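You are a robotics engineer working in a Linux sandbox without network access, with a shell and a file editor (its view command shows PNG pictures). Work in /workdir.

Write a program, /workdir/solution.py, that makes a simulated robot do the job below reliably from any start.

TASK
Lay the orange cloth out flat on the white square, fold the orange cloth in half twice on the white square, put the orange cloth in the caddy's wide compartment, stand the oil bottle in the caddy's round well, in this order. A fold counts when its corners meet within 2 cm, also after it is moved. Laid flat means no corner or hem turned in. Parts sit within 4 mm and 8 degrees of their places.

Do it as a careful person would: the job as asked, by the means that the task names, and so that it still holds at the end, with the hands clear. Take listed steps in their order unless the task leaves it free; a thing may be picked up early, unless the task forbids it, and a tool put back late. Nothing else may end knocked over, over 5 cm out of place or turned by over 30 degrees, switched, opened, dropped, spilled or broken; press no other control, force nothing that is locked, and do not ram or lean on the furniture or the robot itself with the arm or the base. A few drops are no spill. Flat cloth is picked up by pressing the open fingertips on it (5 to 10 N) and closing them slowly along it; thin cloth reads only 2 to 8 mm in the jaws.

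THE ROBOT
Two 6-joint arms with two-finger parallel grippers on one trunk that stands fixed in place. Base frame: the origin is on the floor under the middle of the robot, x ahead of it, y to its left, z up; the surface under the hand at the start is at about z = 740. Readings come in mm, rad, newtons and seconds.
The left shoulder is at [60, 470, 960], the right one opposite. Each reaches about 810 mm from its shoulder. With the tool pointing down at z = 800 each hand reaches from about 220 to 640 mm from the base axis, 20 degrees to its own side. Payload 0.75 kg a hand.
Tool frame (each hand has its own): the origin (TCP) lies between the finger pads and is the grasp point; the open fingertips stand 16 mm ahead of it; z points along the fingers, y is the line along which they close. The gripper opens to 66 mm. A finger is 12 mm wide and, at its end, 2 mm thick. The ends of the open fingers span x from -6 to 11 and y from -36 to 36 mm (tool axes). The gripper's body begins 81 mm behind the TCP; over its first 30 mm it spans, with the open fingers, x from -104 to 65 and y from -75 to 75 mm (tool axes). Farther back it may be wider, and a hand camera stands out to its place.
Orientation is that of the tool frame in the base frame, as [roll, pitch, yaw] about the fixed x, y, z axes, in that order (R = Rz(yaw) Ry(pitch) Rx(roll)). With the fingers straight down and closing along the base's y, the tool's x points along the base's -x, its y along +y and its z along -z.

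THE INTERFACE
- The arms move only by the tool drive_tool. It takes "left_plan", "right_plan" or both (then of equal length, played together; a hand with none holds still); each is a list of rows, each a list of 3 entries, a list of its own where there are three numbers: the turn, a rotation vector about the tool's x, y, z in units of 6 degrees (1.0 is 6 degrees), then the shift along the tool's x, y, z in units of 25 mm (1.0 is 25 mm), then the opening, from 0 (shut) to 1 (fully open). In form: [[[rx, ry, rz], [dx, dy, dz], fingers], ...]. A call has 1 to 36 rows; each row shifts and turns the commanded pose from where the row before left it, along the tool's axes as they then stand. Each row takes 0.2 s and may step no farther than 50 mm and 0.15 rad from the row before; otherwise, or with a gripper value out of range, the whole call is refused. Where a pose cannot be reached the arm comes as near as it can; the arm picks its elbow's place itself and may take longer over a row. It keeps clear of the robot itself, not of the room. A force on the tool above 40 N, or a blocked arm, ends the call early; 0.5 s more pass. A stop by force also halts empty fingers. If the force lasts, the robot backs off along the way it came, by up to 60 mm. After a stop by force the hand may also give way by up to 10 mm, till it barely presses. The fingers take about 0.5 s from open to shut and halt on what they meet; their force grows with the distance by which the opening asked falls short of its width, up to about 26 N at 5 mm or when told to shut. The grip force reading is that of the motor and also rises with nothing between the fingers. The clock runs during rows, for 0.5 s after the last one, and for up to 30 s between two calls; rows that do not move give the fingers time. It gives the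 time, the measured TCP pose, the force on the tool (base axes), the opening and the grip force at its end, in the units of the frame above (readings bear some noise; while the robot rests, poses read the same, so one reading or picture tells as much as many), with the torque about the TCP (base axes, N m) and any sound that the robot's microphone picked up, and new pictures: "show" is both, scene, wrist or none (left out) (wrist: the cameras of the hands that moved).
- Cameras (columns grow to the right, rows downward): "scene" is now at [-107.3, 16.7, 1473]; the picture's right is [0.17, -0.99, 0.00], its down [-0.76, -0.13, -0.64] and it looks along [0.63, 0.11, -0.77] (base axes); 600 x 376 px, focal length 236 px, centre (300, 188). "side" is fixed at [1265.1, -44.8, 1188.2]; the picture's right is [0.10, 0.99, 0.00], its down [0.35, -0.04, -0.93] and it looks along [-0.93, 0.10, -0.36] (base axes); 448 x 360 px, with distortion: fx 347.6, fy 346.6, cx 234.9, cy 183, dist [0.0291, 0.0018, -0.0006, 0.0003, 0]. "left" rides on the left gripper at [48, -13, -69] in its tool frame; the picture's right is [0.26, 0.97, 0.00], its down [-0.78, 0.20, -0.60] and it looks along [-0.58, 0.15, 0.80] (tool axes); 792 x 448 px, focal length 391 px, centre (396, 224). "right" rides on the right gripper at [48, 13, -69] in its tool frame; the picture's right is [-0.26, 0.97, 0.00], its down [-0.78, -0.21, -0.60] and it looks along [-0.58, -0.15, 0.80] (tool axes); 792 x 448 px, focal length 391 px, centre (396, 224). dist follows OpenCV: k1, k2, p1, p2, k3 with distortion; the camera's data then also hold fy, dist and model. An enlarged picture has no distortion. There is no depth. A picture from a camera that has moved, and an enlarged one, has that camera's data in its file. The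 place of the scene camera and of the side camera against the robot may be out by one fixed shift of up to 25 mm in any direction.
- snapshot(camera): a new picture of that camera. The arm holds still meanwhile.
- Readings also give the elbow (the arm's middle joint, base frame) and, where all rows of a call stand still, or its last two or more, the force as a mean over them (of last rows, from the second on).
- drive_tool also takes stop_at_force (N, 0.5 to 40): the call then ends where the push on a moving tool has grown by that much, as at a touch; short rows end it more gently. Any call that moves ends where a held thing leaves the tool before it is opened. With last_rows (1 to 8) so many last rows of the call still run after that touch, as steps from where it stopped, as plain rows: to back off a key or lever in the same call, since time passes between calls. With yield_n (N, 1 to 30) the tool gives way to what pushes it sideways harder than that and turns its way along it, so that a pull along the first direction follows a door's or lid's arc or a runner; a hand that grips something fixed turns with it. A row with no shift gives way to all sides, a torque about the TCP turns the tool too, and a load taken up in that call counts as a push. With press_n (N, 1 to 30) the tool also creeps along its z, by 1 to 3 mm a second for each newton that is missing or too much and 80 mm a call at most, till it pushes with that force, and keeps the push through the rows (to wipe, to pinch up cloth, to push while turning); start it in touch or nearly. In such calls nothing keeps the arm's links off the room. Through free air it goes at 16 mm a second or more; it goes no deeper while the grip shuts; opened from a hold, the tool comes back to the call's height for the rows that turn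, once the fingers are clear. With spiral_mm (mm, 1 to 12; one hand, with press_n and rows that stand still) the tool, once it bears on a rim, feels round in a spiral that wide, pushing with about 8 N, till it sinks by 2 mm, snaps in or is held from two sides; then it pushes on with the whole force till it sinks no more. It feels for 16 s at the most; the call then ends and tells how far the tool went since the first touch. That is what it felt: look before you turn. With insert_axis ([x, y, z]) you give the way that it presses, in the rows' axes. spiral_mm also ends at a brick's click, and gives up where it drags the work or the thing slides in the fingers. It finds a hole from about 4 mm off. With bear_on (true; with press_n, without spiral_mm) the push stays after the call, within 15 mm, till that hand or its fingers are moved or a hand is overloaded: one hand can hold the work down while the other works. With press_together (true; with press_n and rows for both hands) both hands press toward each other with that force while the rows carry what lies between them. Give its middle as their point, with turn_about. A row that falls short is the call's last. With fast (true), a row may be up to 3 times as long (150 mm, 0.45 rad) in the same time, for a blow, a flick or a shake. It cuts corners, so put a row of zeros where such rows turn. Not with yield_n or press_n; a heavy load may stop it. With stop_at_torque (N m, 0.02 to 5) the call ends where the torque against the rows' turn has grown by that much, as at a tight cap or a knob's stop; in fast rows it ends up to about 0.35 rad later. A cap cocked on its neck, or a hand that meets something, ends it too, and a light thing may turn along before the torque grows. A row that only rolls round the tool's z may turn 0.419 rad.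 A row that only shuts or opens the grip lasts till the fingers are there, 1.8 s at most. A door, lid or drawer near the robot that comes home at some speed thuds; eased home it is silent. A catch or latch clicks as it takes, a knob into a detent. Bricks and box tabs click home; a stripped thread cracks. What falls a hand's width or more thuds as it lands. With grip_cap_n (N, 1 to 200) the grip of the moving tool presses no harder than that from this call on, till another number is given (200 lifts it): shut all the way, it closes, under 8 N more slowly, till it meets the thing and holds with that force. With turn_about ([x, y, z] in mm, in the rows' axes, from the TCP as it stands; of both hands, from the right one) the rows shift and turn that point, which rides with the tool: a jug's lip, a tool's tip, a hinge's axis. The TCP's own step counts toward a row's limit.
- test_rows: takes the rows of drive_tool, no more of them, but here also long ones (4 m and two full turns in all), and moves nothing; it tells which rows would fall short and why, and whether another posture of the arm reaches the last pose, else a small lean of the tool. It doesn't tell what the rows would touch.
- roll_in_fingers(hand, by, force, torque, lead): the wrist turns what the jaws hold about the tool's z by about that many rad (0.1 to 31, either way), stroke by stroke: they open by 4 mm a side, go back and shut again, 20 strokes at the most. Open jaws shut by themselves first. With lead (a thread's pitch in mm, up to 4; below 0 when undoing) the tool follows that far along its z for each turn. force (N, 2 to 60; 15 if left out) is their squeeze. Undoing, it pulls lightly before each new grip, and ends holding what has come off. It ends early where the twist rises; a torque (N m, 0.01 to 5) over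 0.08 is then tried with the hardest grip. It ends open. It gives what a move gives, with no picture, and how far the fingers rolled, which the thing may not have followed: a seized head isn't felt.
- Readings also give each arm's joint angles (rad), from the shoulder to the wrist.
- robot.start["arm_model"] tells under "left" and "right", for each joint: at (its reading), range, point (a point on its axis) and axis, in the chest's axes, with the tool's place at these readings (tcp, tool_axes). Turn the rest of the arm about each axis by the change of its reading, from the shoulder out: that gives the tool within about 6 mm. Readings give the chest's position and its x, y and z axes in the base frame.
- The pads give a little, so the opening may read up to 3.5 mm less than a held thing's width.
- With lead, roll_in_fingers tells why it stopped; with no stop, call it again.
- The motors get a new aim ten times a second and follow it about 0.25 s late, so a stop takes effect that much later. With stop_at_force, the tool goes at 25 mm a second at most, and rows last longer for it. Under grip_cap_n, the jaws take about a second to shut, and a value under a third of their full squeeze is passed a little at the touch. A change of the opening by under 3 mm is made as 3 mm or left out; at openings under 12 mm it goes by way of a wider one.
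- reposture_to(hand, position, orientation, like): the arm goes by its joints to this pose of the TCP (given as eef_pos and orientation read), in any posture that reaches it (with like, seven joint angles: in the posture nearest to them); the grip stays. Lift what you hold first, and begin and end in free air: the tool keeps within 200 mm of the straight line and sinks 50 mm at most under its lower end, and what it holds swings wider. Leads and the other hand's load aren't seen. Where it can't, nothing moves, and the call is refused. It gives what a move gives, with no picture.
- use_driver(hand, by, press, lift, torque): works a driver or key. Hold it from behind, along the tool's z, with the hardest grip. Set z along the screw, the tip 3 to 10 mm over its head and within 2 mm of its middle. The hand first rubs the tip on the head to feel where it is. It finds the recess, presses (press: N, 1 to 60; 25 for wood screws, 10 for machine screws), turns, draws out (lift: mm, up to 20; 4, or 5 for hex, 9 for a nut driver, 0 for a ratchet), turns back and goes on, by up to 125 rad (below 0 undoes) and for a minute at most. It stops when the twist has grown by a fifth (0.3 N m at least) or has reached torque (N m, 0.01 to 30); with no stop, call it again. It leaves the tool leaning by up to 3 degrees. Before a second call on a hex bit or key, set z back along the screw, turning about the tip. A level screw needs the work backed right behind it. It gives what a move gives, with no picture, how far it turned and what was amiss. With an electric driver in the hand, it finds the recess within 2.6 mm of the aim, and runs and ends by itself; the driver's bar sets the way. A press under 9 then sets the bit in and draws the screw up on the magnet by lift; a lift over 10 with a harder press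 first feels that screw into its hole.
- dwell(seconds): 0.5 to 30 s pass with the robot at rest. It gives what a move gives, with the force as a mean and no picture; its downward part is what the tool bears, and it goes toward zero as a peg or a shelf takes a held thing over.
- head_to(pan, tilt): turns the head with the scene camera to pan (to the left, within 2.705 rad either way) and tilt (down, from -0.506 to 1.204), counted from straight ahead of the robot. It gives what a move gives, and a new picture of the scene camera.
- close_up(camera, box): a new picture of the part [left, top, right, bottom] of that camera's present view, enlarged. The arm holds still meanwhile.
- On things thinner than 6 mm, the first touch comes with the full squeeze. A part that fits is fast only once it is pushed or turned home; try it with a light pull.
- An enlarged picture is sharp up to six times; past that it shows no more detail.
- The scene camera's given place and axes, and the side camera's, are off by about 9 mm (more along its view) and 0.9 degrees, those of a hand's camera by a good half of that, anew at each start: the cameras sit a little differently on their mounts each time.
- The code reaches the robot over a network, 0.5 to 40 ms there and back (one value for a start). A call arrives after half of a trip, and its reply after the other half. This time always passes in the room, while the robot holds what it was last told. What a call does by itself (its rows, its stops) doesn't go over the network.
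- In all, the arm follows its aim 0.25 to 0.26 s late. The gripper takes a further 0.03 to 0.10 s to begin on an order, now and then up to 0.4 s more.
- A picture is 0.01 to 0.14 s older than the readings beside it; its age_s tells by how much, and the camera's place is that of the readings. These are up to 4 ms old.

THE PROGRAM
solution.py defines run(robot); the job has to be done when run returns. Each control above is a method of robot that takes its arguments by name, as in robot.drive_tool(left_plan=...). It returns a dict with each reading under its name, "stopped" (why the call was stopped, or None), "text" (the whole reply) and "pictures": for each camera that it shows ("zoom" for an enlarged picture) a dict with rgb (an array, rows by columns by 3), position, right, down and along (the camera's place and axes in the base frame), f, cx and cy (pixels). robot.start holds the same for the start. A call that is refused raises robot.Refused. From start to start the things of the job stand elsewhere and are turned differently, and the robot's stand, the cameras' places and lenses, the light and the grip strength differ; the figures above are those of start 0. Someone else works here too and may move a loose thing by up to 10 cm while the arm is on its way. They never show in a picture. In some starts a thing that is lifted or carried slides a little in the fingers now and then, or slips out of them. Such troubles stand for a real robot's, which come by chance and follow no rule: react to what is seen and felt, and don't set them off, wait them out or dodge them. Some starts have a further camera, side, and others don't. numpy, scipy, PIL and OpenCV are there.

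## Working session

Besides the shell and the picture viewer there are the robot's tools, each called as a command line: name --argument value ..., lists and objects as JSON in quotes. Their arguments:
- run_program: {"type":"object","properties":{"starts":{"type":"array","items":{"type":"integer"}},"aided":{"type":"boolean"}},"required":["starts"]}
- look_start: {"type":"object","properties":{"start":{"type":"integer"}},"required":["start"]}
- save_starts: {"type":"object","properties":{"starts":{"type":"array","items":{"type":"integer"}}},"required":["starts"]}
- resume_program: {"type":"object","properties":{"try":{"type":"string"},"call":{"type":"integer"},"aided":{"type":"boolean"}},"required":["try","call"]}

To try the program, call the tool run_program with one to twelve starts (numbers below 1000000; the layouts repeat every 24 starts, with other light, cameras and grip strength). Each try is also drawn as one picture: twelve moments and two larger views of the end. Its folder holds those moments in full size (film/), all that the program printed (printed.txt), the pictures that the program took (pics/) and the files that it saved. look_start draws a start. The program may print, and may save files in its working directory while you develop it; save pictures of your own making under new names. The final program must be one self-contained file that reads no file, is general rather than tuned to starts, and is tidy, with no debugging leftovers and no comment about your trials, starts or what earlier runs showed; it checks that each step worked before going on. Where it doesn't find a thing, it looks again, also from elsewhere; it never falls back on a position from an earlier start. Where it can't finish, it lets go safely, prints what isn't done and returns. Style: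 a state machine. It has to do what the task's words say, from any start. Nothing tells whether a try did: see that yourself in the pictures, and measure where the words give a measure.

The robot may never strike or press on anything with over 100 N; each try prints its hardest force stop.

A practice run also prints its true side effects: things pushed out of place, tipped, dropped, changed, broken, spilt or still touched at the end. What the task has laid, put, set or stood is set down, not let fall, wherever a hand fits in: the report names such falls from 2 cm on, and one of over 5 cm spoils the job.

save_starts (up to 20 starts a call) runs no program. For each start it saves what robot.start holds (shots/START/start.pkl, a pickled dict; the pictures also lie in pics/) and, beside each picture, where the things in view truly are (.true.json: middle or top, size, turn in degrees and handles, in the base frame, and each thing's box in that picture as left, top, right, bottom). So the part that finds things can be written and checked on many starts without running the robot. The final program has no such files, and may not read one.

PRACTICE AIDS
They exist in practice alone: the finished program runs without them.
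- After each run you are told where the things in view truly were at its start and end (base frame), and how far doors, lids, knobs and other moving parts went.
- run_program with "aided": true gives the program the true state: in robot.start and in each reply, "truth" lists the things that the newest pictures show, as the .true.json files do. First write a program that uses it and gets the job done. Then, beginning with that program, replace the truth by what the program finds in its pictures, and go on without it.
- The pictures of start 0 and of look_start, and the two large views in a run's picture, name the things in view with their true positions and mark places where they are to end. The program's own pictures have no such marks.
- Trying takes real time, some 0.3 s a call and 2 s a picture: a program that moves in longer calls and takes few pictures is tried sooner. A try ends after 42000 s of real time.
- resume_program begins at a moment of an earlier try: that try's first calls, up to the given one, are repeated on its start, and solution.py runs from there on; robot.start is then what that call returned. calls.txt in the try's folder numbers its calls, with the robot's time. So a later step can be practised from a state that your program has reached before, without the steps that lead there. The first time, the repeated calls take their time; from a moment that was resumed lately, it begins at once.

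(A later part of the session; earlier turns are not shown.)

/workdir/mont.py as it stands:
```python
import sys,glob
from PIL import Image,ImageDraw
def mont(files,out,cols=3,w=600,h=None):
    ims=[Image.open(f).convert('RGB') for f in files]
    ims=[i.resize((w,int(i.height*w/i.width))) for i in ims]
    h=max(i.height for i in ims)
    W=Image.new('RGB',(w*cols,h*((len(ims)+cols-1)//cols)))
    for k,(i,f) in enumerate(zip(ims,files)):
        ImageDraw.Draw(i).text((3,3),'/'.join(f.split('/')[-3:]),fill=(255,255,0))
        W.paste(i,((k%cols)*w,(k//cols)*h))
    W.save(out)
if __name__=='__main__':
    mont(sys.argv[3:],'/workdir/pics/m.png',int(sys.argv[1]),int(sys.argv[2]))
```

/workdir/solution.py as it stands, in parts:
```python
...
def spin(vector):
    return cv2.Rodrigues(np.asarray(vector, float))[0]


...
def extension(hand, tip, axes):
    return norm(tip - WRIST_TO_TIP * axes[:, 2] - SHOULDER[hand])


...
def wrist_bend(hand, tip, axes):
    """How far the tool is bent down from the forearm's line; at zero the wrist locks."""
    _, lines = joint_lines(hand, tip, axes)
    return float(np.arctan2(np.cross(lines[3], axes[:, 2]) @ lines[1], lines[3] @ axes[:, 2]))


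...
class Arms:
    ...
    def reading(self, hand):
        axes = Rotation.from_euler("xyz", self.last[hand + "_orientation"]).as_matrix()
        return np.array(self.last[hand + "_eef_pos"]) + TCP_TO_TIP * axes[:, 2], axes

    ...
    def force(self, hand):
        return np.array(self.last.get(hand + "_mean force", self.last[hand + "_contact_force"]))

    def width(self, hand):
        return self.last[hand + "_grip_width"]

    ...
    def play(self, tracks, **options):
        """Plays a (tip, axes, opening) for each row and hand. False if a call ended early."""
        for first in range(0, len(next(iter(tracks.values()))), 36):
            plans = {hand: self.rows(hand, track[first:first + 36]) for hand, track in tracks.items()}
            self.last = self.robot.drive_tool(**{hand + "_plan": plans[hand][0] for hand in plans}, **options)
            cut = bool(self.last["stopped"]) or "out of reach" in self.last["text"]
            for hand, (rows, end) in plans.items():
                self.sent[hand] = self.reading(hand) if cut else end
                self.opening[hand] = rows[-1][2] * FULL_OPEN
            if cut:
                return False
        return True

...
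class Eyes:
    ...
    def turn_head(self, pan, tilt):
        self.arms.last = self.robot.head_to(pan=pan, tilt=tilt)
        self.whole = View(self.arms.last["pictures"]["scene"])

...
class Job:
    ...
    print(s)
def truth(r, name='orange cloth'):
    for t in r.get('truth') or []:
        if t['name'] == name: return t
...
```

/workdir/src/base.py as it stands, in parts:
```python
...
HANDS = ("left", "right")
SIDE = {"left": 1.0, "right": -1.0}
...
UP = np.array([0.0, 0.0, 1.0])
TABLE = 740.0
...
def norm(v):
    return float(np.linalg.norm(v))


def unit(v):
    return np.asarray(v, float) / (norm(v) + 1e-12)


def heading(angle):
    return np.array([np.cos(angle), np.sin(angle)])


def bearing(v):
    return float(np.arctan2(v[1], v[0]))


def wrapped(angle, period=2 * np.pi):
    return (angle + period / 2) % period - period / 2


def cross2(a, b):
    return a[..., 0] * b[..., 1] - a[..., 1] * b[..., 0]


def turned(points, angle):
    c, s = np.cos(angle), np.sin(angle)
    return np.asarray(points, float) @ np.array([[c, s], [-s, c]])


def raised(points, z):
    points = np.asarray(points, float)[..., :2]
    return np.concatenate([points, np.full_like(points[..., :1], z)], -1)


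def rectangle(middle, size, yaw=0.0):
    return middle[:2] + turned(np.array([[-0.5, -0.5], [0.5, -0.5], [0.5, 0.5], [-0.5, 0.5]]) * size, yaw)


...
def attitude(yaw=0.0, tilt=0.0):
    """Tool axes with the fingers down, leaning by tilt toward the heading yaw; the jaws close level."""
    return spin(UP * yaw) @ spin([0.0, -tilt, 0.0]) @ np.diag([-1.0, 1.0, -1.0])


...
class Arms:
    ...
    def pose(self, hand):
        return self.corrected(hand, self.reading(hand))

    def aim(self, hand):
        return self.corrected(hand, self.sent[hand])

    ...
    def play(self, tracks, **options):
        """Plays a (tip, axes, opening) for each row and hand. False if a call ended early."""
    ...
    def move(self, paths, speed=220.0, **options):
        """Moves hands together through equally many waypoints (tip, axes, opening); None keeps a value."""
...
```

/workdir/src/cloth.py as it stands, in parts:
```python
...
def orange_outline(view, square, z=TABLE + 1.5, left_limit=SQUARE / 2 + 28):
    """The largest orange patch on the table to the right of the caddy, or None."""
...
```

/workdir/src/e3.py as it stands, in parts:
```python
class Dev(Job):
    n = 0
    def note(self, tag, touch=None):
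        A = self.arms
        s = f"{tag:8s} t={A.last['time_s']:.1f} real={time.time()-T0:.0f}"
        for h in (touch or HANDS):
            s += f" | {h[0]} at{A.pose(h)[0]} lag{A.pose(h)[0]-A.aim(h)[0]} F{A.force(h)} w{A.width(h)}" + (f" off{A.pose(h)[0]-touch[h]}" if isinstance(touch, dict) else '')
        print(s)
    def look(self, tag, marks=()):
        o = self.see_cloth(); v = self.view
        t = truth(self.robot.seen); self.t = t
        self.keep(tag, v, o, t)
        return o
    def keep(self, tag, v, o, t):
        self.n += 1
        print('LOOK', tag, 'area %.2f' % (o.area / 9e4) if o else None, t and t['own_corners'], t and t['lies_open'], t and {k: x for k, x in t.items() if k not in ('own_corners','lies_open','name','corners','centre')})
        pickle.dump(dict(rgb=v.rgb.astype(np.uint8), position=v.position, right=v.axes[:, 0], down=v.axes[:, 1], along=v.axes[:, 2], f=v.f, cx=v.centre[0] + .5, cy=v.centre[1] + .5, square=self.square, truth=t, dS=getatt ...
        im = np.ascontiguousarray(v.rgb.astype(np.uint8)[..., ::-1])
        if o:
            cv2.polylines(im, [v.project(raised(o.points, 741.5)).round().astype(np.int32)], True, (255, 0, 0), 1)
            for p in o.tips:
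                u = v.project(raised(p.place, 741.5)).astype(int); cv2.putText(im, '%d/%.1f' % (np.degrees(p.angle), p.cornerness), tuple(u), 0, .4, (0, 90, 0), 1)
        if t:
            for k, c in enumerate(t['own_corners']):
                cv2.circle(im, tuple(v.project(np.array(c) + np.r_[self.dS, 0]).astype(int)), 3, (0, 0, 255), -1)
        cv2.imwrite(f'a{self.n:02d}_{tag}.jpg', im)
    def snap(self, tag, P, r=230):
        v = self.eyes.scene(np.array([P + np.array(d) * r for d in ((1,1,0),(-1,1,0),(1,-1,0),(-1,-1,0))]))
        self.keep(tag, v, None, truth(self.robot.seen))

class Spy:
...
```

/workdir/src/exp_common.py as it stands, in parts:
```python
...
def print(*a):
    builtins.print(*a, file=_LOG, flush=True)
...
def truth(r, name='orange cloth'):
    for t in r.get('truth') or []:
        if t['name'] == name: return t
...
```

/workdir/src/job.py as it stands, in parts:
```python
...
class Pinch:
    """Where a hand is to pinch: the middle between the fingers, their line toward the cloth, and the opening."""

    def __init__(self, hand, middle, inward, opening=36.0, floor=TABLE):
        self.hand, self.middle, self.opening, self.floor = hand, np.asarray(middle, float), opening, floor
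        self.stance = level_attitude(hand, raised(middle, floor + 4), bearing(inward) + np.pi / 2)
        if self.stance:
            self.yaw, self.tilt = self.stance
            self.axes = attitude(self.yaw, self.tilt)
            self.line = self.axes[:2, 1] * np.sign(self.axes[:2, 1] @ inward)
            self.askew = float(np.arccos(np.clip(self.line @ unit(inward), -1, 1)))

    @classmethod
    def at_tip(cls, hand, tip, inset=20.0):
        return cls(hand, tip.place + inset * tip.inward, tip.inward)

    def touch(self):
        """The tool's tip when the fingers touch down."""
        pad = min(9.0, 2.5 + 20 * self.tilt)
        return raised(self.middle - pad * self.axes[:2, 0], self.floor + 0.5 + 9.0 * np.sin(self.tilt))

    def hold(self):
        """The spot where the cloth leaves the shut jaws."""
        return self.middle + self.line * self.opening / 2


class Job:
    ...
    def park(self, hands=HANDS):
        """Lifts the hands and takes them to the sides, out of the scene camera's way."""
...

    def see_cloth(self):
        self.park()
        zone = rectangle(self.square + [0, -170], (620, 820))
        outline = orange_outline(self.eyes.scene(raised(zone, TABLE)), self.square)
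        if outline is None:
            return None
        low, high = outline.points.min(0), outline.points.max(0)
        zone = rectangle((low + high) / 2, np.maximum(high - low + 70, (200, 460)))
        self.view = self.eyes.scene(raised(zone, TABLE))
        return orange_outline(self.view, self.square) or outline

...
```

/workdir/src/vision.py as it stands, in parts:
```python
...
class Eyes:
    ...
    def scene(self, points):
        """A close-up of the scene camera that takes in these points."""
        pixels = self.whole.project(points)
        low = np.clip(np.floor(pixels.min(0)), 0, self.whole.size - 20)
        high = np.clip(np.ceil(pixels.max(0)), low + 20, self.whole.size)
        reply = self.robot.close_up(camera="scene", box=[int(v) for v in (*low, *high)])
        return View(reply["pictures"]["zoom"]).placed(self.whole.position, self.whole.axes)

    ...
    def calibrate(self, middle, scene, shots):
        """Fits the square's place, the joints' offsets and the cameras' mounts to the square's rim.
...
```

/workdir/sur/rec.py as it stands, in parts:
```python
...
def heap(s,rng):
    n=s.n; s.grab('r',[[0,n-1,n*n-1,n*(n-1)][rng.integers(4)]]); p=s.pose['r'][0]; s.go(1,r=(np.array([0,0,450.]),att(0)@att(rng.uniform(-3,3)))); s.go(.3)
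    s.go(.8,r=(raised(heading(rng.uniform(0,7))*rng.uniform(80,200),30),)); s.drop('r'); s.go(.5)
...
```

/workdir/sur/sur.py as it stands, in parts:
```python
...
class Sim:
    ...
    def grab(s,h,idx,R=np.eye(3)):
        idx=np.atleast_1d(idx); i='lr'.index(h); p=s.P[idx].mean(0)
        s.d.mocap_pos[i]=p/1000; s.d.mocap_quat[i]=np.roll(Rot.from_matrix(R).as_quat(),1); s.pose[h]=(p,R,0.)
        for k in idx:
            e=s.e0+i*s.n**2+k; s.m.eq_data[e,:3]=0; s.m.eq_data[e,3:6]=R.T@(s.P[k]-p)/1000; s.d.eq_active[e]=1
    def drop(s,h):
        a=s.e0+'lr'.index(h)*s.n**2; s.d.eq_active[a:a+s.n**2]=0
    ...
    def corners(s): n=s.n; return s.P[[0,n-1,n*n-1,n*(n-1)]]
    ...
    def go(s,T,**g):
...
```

```bash
cd /workdir && python3 - <<'E'
s=open('src/job.py').read()
a=s.index("    @classmethod\n    def at_tip"); b=s.index("    def touch(self)")
s=s[:a]+'''    @classmethod
    def at_tip(cls, hand, tip, inset=13.0, opening=30.0):
        """Across a tip, along its middle line."""
        return cls(hand, tip.place + inset * tip.inward, tip.inward, opening)

    @classmethod
    def on_hem(cls, hand, corner, along, inward, opening=30.0):
        """At a corner, with both fingers on the very edge of the hem that runs along."""
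        return cls(hand, corner + (5.0 + opening / 2) * along + 7.0 * inward, along, opening)

'''+s[b:]
a=s.index("    def see_cloth")
s=s[:a]+'''    def see_cloth(self, free=HANDS):
        self.park(free)
        zone = rectangle(self.square + [0, -170], (680, 820))
        outline = orange_outline(self.eyes.scene(raised(zone, TABLE)), self.square)
        if outline is None:
            return None
        low, high = outline.points.min(0), outline.points.max(0)
        zone = rectangle((low + high) / 2, np.maximum(high - low + 70, (200, 460)))
        self.view = self.eyes.scene(raised(zone, TABLE))
        return orange_outline(self.view, self.square) or outline

    def touch_down(self, spots, press):
        """From just above, brings each tip to its spot and aims so much deeper. Gives the aims."""
        arms = self.arms
        aims = {}
        for hand, spot in spots.items():
            lag = np.clip(arms.aim(hand)[0] - arms.pose(hand)[0], -12, 12)
            aims[hand] = spot + lag - press * arms.aim(hand)[1][2, 2] ** 2 * UP
        arms.move({hand: [(aims[hand],)] for hand in aims}, speed=45)
        return aims

    def pinch(self, pinches, press=4.0):
        """Presses the open fingertips on the cloth and shuts them. True if every hand then holds some."""
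        arms = self.arms
        touch = {p.hand: p.touch() for p in pinches}
        arms.move({p.hand: [(touch[p.hand] + 110 * UP, p.axes, p.opening), (touch[p.hand] + 12 * UP,)] for p in pinches})
        down = self.touch_down(touch, press)
        self.note('down', touch, True)
        for _ in range(3):
            tracks = {}
            for p in pinches:
                start = max(arms.width(p.hand), 0.0)
                widths = (*np.linspace(start, 13.0, 4)[1:], 0.0, 0.0) if start > 16 else (0.0,) * 5
                tracks[p.hand] = [(down[p.hand] + raised(p.line, 0) * (p.opening - width) / 2, p.axes, width)
                                  for width in widths]
            if arms.play(tracks):
                break
        self.note('shut', touch, True)
        return self.holding(touch)

    def holding(self, hands):
        return all(self.arms.width(hand) > 0.5 for hand in hands)

    def release(self, hands, opening=30.0):
        arms = self.arms
        arms.move({hand: [(None, None, opening), (None,), (arms.aim(hand)[0] + 50 * UP,)] for hand in hands}, speed=120)

    def shake(self, hands, stroke, times=2):
        arms = self.arms
        rest = {hand: arms.aim(hand) for hand in hands}
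        arms.play({hand: [(tip + k * stroke, axes, 0.0) for k in (1, 0) * times + (0, 0)]
                   for hand, (tip, axes) in rest.items()}, fast=True)

    @staticmethod
    def trail(length, travel):
        """(distance, height) of a hand that lays hanging cloth down: level at first, so that its end trails."""
        return [(travel - length + 35, length - 45), (travel - 25, 18.0), (travel, 6.0)]

    def hang(self, spot):
        arms = self.arms
        tip, _ = arms.aim("right")
        arms.move({"right": [(tip + 100 * UP,), (raised((tip[:2] + spot) / 2, TABLE + 380), attitude()),
                             (raised(spot, TABLE + 470), attitude())]})

    def lay_kite(self, spot, length):
        arms = self.arms
        travel = min(length + 130, spot[1] - self.square[1] + 520)
        arms.move({"right": [(raised(spot - [0, gone], TABLE + height), attitude())
                             for gone, height in [(0, length + 20)] + self.trail(length, travel)]}, speed=200)

    def spread(self, start, span, length):
        """Lifts the cloth by both hands and stretches it along y, over start."""
        arms = self.arms
        tips = {hand: arms.pose(hand)[0][:2] for hand in HANDS}
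        middle, line = (tips["left"] + tips["right"]) / 2, tips["left"] - tips["right"]
        paths = {}
        for hand in HANDS:
            axes = arms.aim(hand)[1]
            yaw = bearing(axes[:2, 1]) - np.pi / 2
            paths[hand] = [(raised(tips[hand], TABLE + 50),)]
            for share in (0.33, 0.66, 1.0):
                across = heading(bearing(line) + share * wrapped(np.pi / 2 - bearing(line)))
                half = (norm(line) + share * (span - norm(line))) / 2
                place = middle + share * (start - middle) + SIDE[hand] * half * across
                paths[hand].append((raised(place, TABLE + 50 + min(1.0, 1.3 * share) * length),
                                    attitude((1 - share) * wrapped(yaw))))
        arms.move(paths)

    def lay_sheet(self, start, end, span, length):
        way = unit(end - start)
        self.arms.move({hand: [(raised(start + gone * way + [0, SIDE[hand] * span / 2], TABLE + height), attitude())
                               for gone, height in [(0, length + 20)] + self.trail(length, norm(end - start))]
                        for hand in HANDS}, speed=200)

    def unpinch(self, opening=44.0, press=3.0):
        """Opens the fingers on the table, the outer ones moving outward, to spread what they had gathered."""
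        arms = self.arms
        spots = {}
        for hand in HANDS:
            tip, axes = arms.pose(hand)
            spots[hand] = raised(tip, TABLE + 0.5 + 9.0 * norm(axes[:2, 2]))
        down = self.touch_down(spots, press)
        self.note('undown', spots, True)
        arms.play({hand: [(down[hand] + [0, SIDE[hand] * width / 2, 0], arms.aim(hand)[1], width)
                          for width in np.linspace(12, opening, 5)] for hand in HANDS})
        self.note('unopen', spots, True)
        arms.move({hand: [(arms.aim(hand)[0] + 60 * UP,)] for hand in HANDS}, speed=150)
'''
open('src/job.py','w').write(s)
s=open('src/e3.py').read()
s=s.replace("def note(self, tag, touch=None):","def note(self, tag, touch=None, pic=False):")
s=s.replace("        print(s)\n","""        print(s)
        if pic and self.pics:
            self.n += 1
            for h in (touch or HANDS):
                im = self.robot.r.snapshot(camera=h)['pictures'][h]['rgb']
                cv2.imwrite(f'w{self.n:02d}_{tag}_{h[0]}.jpg', im[..., ::-1])
""").replace("    n = 0\n","    n = 0; pics = False\n")
s=s.replace("def look(self, tag, marks=()):\n        o = self.see_cloth(); v = self.view","def look(self, tag, free=HANDS):\n        o = self.see_cloth(free); v = self.view")
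s=s.replace("t and t['own_corners'], t and t['lies_open'], t and {k: x for k, x in t.items() if k not in ('own_corners','lies_open','name','corners','centre')})","t and np.array(t['own_corners']).astype(int).tolist(), t and t['lies_open'], t and {k: x for k, x in t.items() if k not in ('own_corners','lies_open','name','corners','centre','box')})")
s=s.replace("        self.keep(tag, v, None, truth(self.robot.seen))","        self.t = truth(self.robot.seen); self.keep(tag, v, None, self.t)")
s=s.replace("truth=t, dS=","truth=t, hands={h: (*self.arms.pose(h), self.arms.width(h)) for h in HANDS}, dS=")
s+='''
def begin(robot):
    J = Dev(Spy(robot)); A = J.arms
    print('cal', J.calibrate()); S = J.square
    J.dS = S - np.array(truth(robot.start, 'white square')['top'][:2]); print('dS', J.dS, J.square_yaw)
    print('STATE', dict(square=S.tolist(), yaw=float(J.square_yaw), dS=J.dS.tolist(), offsets={h: A.offsets[h].round(5).tolist() for h in HANDS}, mount={h: J.eyes.mount[h].round(5).tolist() for h in HANDS}, pos=J.eyes.whole.position.tolist(), axes=J.eyes.whole.axes.tolist()))
    J.var = int(round(robot.start['left_eef_pos'][0] * 10))
    return J
'''
open('src/e3.py','w').write(s)
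E
cat > src/r4.py <<'E'

def TC(J): return np.array(J.t['own_corners']) + np.r_[J.dS, 0]
def true_tips(J, o):
    out = {}
    for k, c in enumerate(TC(J)):
        t = min(o.tips, key=lambda t: norm(t.place - c[:2]))
        if norm(t.place - c[:2]) < 14 and c[2] < 752 and t.angle < 2.0: out[k] = t
    return out
def lanes(J, away):
    S = J.square
    if away: end = np.clip(S[0] + 150, 625, 715); return np.array([max(end - 400, 255), S[1]]), np.array([end, S[1]])
    end = np.clip(S[0] - 150, 265, 335); return np.array([min(end + 400, 695), S[1]]), np.array([end, S[1]])
def sheet(J, span, away, fine):
    start, end = lanes(J, away); print('SHEET away', away, start, end, span)
    J.spread(start, span, 285); J.note('spread'); J.snap('spread', raised(start, 900), 220)
    if not J.holding(HANDS): print('LOST')
    J.lay_sheet(start, end, span, 285); J.note('laid')
    if fine and J.var % 3: J.unpinch()
    else: J.release(HANDS)
def try_pair(J, o):
    T = true_tips(J, o); best = None
    for k in T:
        if (k + 1) % 4 in T:
            a, b = sorted((T[k], T[(k + 1) % 4]), key=lambda t: -t.place[1]); d = norm(a.place - b.place)
            along = unit(b.place - a.place); n = turned(along, np.pi / 2); n *= np.sign(n @ (o.middle - a.place))
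            fine = d > 285 and a.inward @ along > .5 and b.inward @ along < -.5
            P = [Pinch.on_hem('left', a.place, along, n), Pinch.on_hem('right', b.place, -along, n)] if fine and J.var % 2 else [Pinch.at_tip('left', a), Pinch.at_tip('right', b)]
            if all(p.stance for p in P) and d > 200 and along[1] < -.2:
                v = a.cornerness + b.cornerness + fine - sum(p.tilt for p in P) * .5
                if best is None or v > best[0]: best = (v, P, fine, cross2(along, n) < 0, d)
    if not best: return False
    v, P, fine, away, d = best; print('PAIR', fine, 'hem' if fine and J.var % 2 else 'tip', d, [p.middle for p in P], [p.tilt for p in P])
    J.pics = fine
    if J.pinch(P):
        sheet(J, (norm(P[0].hold() - P[1].hold()) + 8) if fine else 255, away, fine)
    else: print('MISS'); J.release(HANDS)
    J.pics = False
    return True

def run(robot):
    J = begin(robot); A = J.arms; S = J.square; print('var', J.var % 2, J.var % 3)
    anchor = None; tries = 0
    while A.last['time_s'] < 165:
        if anchor is None:
            o = J.look('free')
            if o.area > .4 * 9e4 and try_pair(J, o): continue
            T = true_tips(J, o)
            c = [(t.cornerness * norm(t.place - o.middle) + 200 * (t in T.values()) + np.random.rand() * 30, p) for t in o.tips for p in [Pinch.at_tip('right', t, *((13, 30) if t in T.values() else (20, 36)))] if p.stance and p.tilt < .6]
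            v, p = max(c, key=lambda x: x[0] - 30 * x[1].tilt); print('ONE', v > 200, p.middle, p.tilt)
            if not J.pinch([p]): print('MISS'); J.release(['right']); continue
            spot = np.array([400, min(S[1] + 140, 170)])
            J.hang(spot); J.note('hang', ['right']); J.snap('hang', raised(spot, 950), 230)
            J.shake(['right'], np.array([0, -60, -50.])); J.note('shaken', ['right']); J.snap('shaken', raised(spot, 950), 230)
            if not J.holding(['right']): print('LOST'); J.release(['right']); continue
            tip = A.pose('right')[0]; C = TC(J); L = tip[2] - C[:, 2].min(); d = np.linalg.norm(C - tip, axis=1); print('L', L, d)
            J.lay_kite(spot, max(L, 280)); J.note('kite', ['right'])
            if d.min() < 45 and L > 350: anchor = int(np.argmin(d)); tries = 0
            else: J.release(['right'])
            continue
        o = J.look('held', ['left']); T = true_tips(J, o); a = A.pose('right')[0][:2]; tries += 1
        nb = [p for k in T if (k - anchor) % 2 for p in [Pinch.at_tip('left', T[k])] if p.stance and norm(p.middle - a) > 200]
        if nb:
            p = min(nb, key=lambda p: p.tilt); print('B', p.middle, p.tilt)
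            if J.pinch([p]):
                sheet(J, 255, S[0] < 480, False); anchor = None
            else: print('MISS'); J.release(['left'])
        elif tries > 3:
            J.release(['right']); anchor = None
        else:
            far = np.argmax(np.linalg.norm(o.points - a, axis=1)); opts = []
            for w in (1, -1):
                i = far + w * 28; N = len(o.points); t = unit(o.points[(i + 8) % N] - o.points[(i - 8) % N]); n = turned(t, np.pi / 2); q = o.points[i % N]
                p = Pinch('left', q + 12 * n, n, 30)
                if p.stance: opts.append((norm(q - a) + 30 * np.random.rand(), p))
            if not opts: J.release(['right']); anchor = None; continue
            p = max(opts, key=lambda x: x[0])[1]; span = norm(p.hold() - a) + 6; print('Q', p.middle, p.tilt, span)
            if not J.pinch([p]): print('MISS'); J.release(['left']); continue
            yc = min(S[1] + 165, 170) - span / 2; start, end = np.array([270, yc]), np.array([600, yc])
            J.spread(start + [130, 0], span, 250); J.note('spread'); J.snap('tri', raised(start + [130, 0], 900), 240)
            J.shake(HANDS, np.array([70, 0, -30.])); J.snap('trishaken', raised(start + [130, 0], 900), 240); J.note('shaken')
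            J.lay_sheet(start, end, span, 235); J.note('laid'); J.release(['left'])
            if not J.holding(['right']): print('LOST'); J.release(['right']); anchor = None
    J.release(HANDS)
    J.look('end')
E
cat > build.sh <<'E'
#!/bin/sh
cd /workdir; cat src/base.py src/vision.py src/cloth.py src/job.py src/exp_common.py src/e3.py "$@" > solution.py; python3 -m py_compile solution.py
E
chmod +x build.sh; ./build.sh src/r4.py; python3 -c "import pyflakes" 
```

```text
Traceback (most recent call last):
  File "<string>", line 1, in <module>
    import pyflakes
ModuleNotFoundError: No module named 'pyflakes'
```

```bash
cd /workdir/sur && cat > mock.py <<'E'
# local mock of the robot interface (my own stand-in physics), for smoke tests only
import sys, os; sys.path.insert(0,'/workdir/sur')
from rec import *
Z=np.array([0,0,740.])
class Refused(Exception): pass
class Mock:
    Refused=Refused
    def __init__(m,seed,S=None,flat=False):
        rng=m.rng=np.random.default_rng(seed); m.S=np.array(S or [(450,60),(500,10),(500,110),(400,10),(600,10),(500,-90),(550,60)][seed%7],float)
        s=m.s=Sim(tc=.01,n=14,young=3e3,visc=1.5,mu=.8,mut=.8)
        if not flat: heap(s,rng)
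        to=m.S if flat else np.array([m.S[0]-40,m.S[1]-370]); s.d.qpos.reshape(-1,3)[:,:2]+=(to-s.P[:,:2].mean(0))/1000; mujoco.mj_forward(s.m,s.d)
        m.t=0; m.idle=0; m.cmd={h:(np.array([300+rng.uniform(0,30),SIDE[h]*200,1050.]),attitude()) for h in HANDS}; m.w={h:66. for h in HANDS}; m.held={h:False for h in HANDS}; m.open={h:[] for h in HANDS}
        m.pan,m.tilt=0,.85; m.start=m.reply({'scene':m.scene()}); m.calls=0
    def scene(m,box=(0,0,600,376)):
        t=m.tilt; l,tp,r,b=box; k=min(600/(r-l),376/(b-tp)); W,H=int((r-l)*k),int((b-tp)*k)
        return m.render(np.array([-107,0,1473.]),np.array([0,-1,0.]),np.array([-np.sin(t),0,-np.cos(t)]),np.array([np.cos(t),0,-np.sin(t)]),236*k,(300-l)*k,(188-tp)*k,W,H)
    def wrist(m,h):
        p,R=m.cmd[h]; g=SIDE[h]; B=np.array([[.26*g,.97,0],[-.78,.2*g,-.6],[-.58,.15*g,.8]]); u,_,v=np.linalg.svd(B); B=u@v@R.T
        return m.render(p+R@[48,-13*g,-69],*B,391,396,224,792,448)
    def render(m,pos,right,down,along,f,cx,cy,W,H):
        B=np.array([right,down,along]); im=np.full((H,W,3),120,np.uint8)
        def poly(P,c,n=1):
            P=np.concatenate([np.linspace(a,b,n,endpoint=False) for a,b in zip(P,np.roll(P,-1,0))]) if n>1 else P
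            Q=(P-pos)@B.T; Q=Q[Q[:,2]>15]
            if len(Q)>2: cv2.fillConvexPoly(im,cv2.convexHull(((Q[:,:2]/Q[:,2:]*f+[cx-.5,cy-.5])*8).astype(np.int32)),c,cv2.LINE_AA,3)
        poly(raised(rectangle(m.S+[30,60],(760,1300)),740),(160,135,110),30); poly(raised(rectangle(m.S,380),740),(195,195,195),30)
        P=m.s.P+Z; T=P[m.s.tri]; n=np.cross(T[:,1]-T[:,0],T[:,2]-T[:,0]); n=np.abs(n[:,2])/np.linalg.norm(n,axis=1)
        for k in np.argsort(-np.linalg.norm(T.mean(1)-pos,axis=1)): poly(T[k],(np.array([175,115,50])*(.75+.25*n[k])).tolist())
        poly(raised(rectangle(np.array([50,0.]),(244,1200)),833),(60,60,70),30)
        return dict(rgb=im,position=pos,right=right,down=down,along=along,f=f,cx=cx,cy=cy)
    def reply(m,pics=None,text=''):
        r=dict(time_s=m.t,stopped=None,text=text,pictures=pics or {})
        for h in HANDS:
            p,R=m.cmd[h]; p=p+max(0,740.5+9*norm(R[:2,2])-(p+16*R[:,2])[2])*UP
            r.update({h+'_eef_pos':p.tolist(),h+'_orientation':Rotation.from_matrix(R).as_euler('xyz').tolist(),h+'_contact_force':[0,0,0],h+'_grip_width':max(m.w[h],2.*m.held[h]),h+'_grip_force':0})
        r['truth']=[dict(name='orange cloth',own_corners=(m.s.corners()+Z).round().tolist(),lies_open=round(outline(m.s).area/9e4,2) if pics else 0,top_z=round(m.s.P[:,2].max()+740)),dict(name='white square',top=[*m.S,740])]
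        return r
    def tip(m,h): p,R=m.cmd[h]; t=p+16*R[:,2]-Z; t[2]=max(t[2],1); return t
    def step(m,T):
        m.t+=T; g={h[0]:(m.tip(h)+m.off[h],) for h in HANDS if m.held[h]}; m.idle=0 if g else m.idle+T
        if m.idle<1: m.s.go(T,**g)
    off={}
    def drive_tool(m,left_plan=None,right_plan=None,show=None,fast=False,**o):
        plans={h:p for h,p in (('left',left_plan),('right',right_plan)) if p is not None}; n={len(p) for p in plans.values()}; text=''; m.calls+=1
        assert len(n)==1 and 1<=min(n)<=36
        for k in range(min(n)):
            for h,p in plans.items():
                r,d,f=p[k]; r=np.radians(6)*np.array(r); d=25*np.array(d); assert 0<=f<=1 and norm(r)<=.15*(1+2*fast) and norm(d)<=50*(1+2*fast)
                P,R=m.cmd[h]; P,R=P+R@d,R@spin(r); tip=P+16*R[:,2]
                if extension(h,tip,R)>596: text='out of reach'; print('MOCK out of reach',h,tip.round()); break
                if abs(wrist_bend(h,tip,R))<.12: print('MOCK singular',h,tip.round())
                m.cmd[h]=(P,R); w=f*66
                if w>12: m.open[h]=(m.open[h]+[(m.tip(h),w)] if w<m.w[h] else [(m.tip(h),w)])[-5:]
                if w<8 and m.w[h]>=8:
                    c,ww=m.open[h][0] if m.open[h] else (m.tip(h),20); q=(m.s.P-raised(c,m.tip(h)[2]))@R; cost=np.maximum(np.abs(q[:,0])/13,np.abs(q[:,1])/(ww/2+5))+(q[:,2]>14)*9+(q[:,2]<-60)*9
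                    idx=np.flatnonzero(cost<max(1,min(cost.min()+.01,1.4)))
                    if len(idx):
                        m.s.grab(h[0],idx); m.held[h]=True; m.off[h]=2*UP; E=m.s.e0+'lr'.index(h[0])*m.s.n**2+idx; m.s.m.eq_data[E,3:6]*=.5
                if w>=8 and m.held[h]: m.s.drop(h[0]); m.held[h]=False
                m.w[h]=w
            if text: break
            m.step(.2)
        m.step(.5)
        return m.reply({h:m.wrist(h) for h in plans} if show=='wrist' else None,text)
    def dwell(m,seconds): m.step(seconds); return m.reply()
    def head_to(m,pan,tilt): m.tilt=tilt; return m.reply({'scene':m.scene()})
    def snapshot(m,camera): return m.reply({camera:m.scene() if camera=='scene' else m.wrist(camera)})
    def close_up(m,camera,box): return m.reply({'zoom':m.scene(box)})
if __name__=='__main__':
    import importlib.util
    seed=int(sys.argv[1]); d=f'/workdir/sur/out{seed}'; os.system(f'rm -rf {d}; mkdir -p {d}'); os.chdir(d)
    spec=importlib.util.spec_from_file_location('sol','/workdir/solution.py'); sol=importlib.util.module_from_spec(spec); spec.loader.exec_module(sol)
    m=Mock(seed,flat='flat' in sys.argv)
    def cal(J): J.park(); J.eyes.turn_head(0,.85); J.square=m.S.copy(); return True
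    sol.Job.calibrate=cal; sol.run(m); print('done',seed,m.t,m.calls)
E
(time python3 mock.py 0) 2>&1 | tail -8 & (python3 mock.py 4 2>&1 | tail -8); wait; grep -hv "STATE\|real=" out0/log.txt | cut -c1-150; cd ..; python3 mont.py 8 225 sur/out0/a*.jpg sur/out4/a*.jpg
```

```text
  File "/workdir/solution.py", line 886, in run
    v, p = max(c, key=lambda x: x[0] - 30 * x[1].tilt); print('ONE', v > 200, p.middle, p.tilt)
           ~~~^^^^^^^^^^^^^^^^^^^^^^^^^^^^^^^^^^^^^^^^
ValueError: max() iterable argument is empty

real	0m50.263s
user	0m49.586s
sys	0m0.258s
done 4 171.49999999999906 67
cal True
dS [0. 0.] 0.0
var 0 1
LOOK free area 0.30 [[393, -354, 741], [335, -284, 743], [404, -291, 744], [530, -366, 741]] 0.27 {'top_z': 802}
ONE True [ 530.  -364.6] 0.0
LOOK hang None [[413, 158, 937], [373, 236, 794], [419, 164, 933], [404, 170, 1204]] 0.16 {'top_z': 1216}
LOOK shaken None [[395, 126, 939], [386, 185, 790], [408, 149, 936], [404, 170, 1204]] 0.13 {'top_z': 1216}
L 419.9999999999993 [274.6 420.5 274.9   7.2]
LOOK held area 0.54 [[378, -189, 741], [344, -14, 741], [409, -133, 741], [404, -380, 741]] 0.52 {'top_z': 792}
Q [361.3 -46.1] 0.08 342.58750384550325
LOOK tri None [[401, 7, 830], [406, 179, 1020], [407, 18, 833], [404, -173, 1034]] 0.27 {'top_z': 1048}
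LOOK trishaken None [[371, 10, 831], [407, 177, 1019], [433, 13, 831], [404, -173, 1034]] 0.25 {'top_z': 1048}
LOOK held area 0.46 [[447, -24, 741], [590, 172, 741], [478, 10, 741], [604, -172, 741]] 0.37 {'top_z': 784}
Q [626.7 138.4] 0.42 309.9959998205566
LOOK tri None [[412, 36, 830], [379, 189, 1012], [429, 44, 831], [404, -141, 1034]] 0.22 {'top_z': 1054}
LOOK trishaken None [[386, 37, 828], [378, 191, 1013], [393, 42, 830], [404, -140, 1034]] 0.22 {'top_z': 1054}
LOOK held area 0.47 [[398, 24, 743], [579, 187, 741], [426, 13, 741], [604, -139, 741]] 0.39 {'top_z': 780}
B [410.5  19.8] 0.0
SHEET away True [255.  60.] [625.  60.] 255
LOOK spread None [[242, 195, 1074], [247, 191, 805], [260, 182, 1073], [260, -69, 1070]] 0.12 {'top_z': 1087}
LOOK free area 0.40 [[630, 205, 744], [404, 186, 757], [628, 171, 745], [615, -54, 741]] 0.41 {'top_z': 779}
```

```bash
cd /workdir; python3 mont.py 8 225 sur/out0/a*.jpg sur/out4/a*.jpg; grep -hv "STATE\|real=\|LOOK" sur/out4/log.txt | cut -c1-150
```

```text
cal True
dS [0. 0.] 0.0
var 0 2
ONE True [ 430.1 -428.8] 0.0
L 368.0 [ 15.9 258.1 372.5 282.5]
Q [476.8 -43.4] 0.38 308.30441375363165
B [449.7  54.8] 0.0
SHEET away False [695.  10.] [335.  10.] 255
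PAIR False tip 277.1102283956504 [array([351.8, 130.9]), array([ 329.1, -132. ])] [np.float64(0.0), np.float64(0.0)]
SHEET away False [695.  10.] [335.  10.] 255
ONE True [350.5 134.5] 0.46
L 419.0000000000007 [305.5   8.2 217.1 430.9]
Q [490.4 -77.2] 0.66 333.57224397308335
B [386.   25.7] 0.0
SHEET away False [695.  10.] [335.  10.] 255
PAIR False tip 267.4461287910342 [array([343.2, 143.2]), array([ 334. , -109.3])] [np.float64(0.0), np.float64(0.0)]
SHEET away False [695.  10.] [335.  10.] 255
PAIR True tip 285.90971886724975 [array([332.7, 151.2]), array([ 335.3, -116.9])] [np.float64(0.0), np.float64(0.0)]
SHEET away False [695.  10.] [335.  10.] 255.58441801362918
```

View /workdir/pics/m.png

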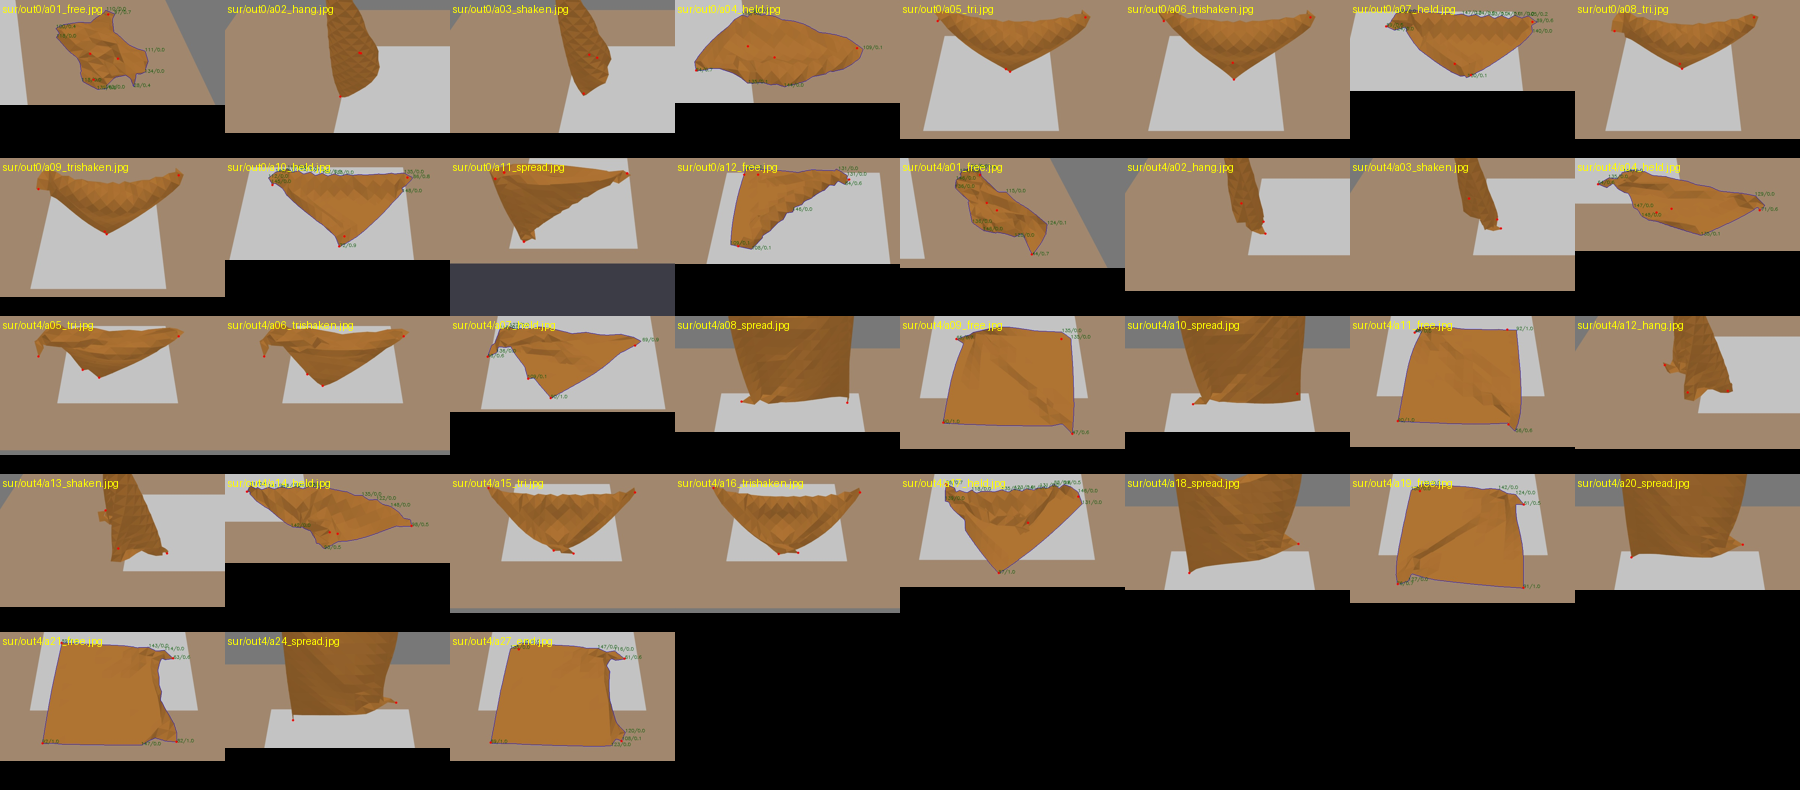

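```bash
cd /workdir && python3 - <<'E'
s=open('src/r4.py').read()
s=s.replace("            v, p = max(c,","            if not c: c = [(0, Pinch('right', o.middle, np.array([0, 1.]), 40))]\n            v, p = max(c,")
s=s.replace("i = far + w * 28;","i = far + w * (30, 50)[(J.var // 6 + tries) % 2];").replace("print('Q', p.middle","print('Q', (J.var // 6 + tries) % 2, p.middle")
s=s.replace("if not best: return False","if not best or best[0] < 1.2 and J.area < .7: return False").replace("o = J.look('free')\n","o = J.look('free'); J.area = o.area / 9e4\n")
open('src/r4.py','w').write(s)
E
./build.sh src/r4.py
```

```text
(no output)
```

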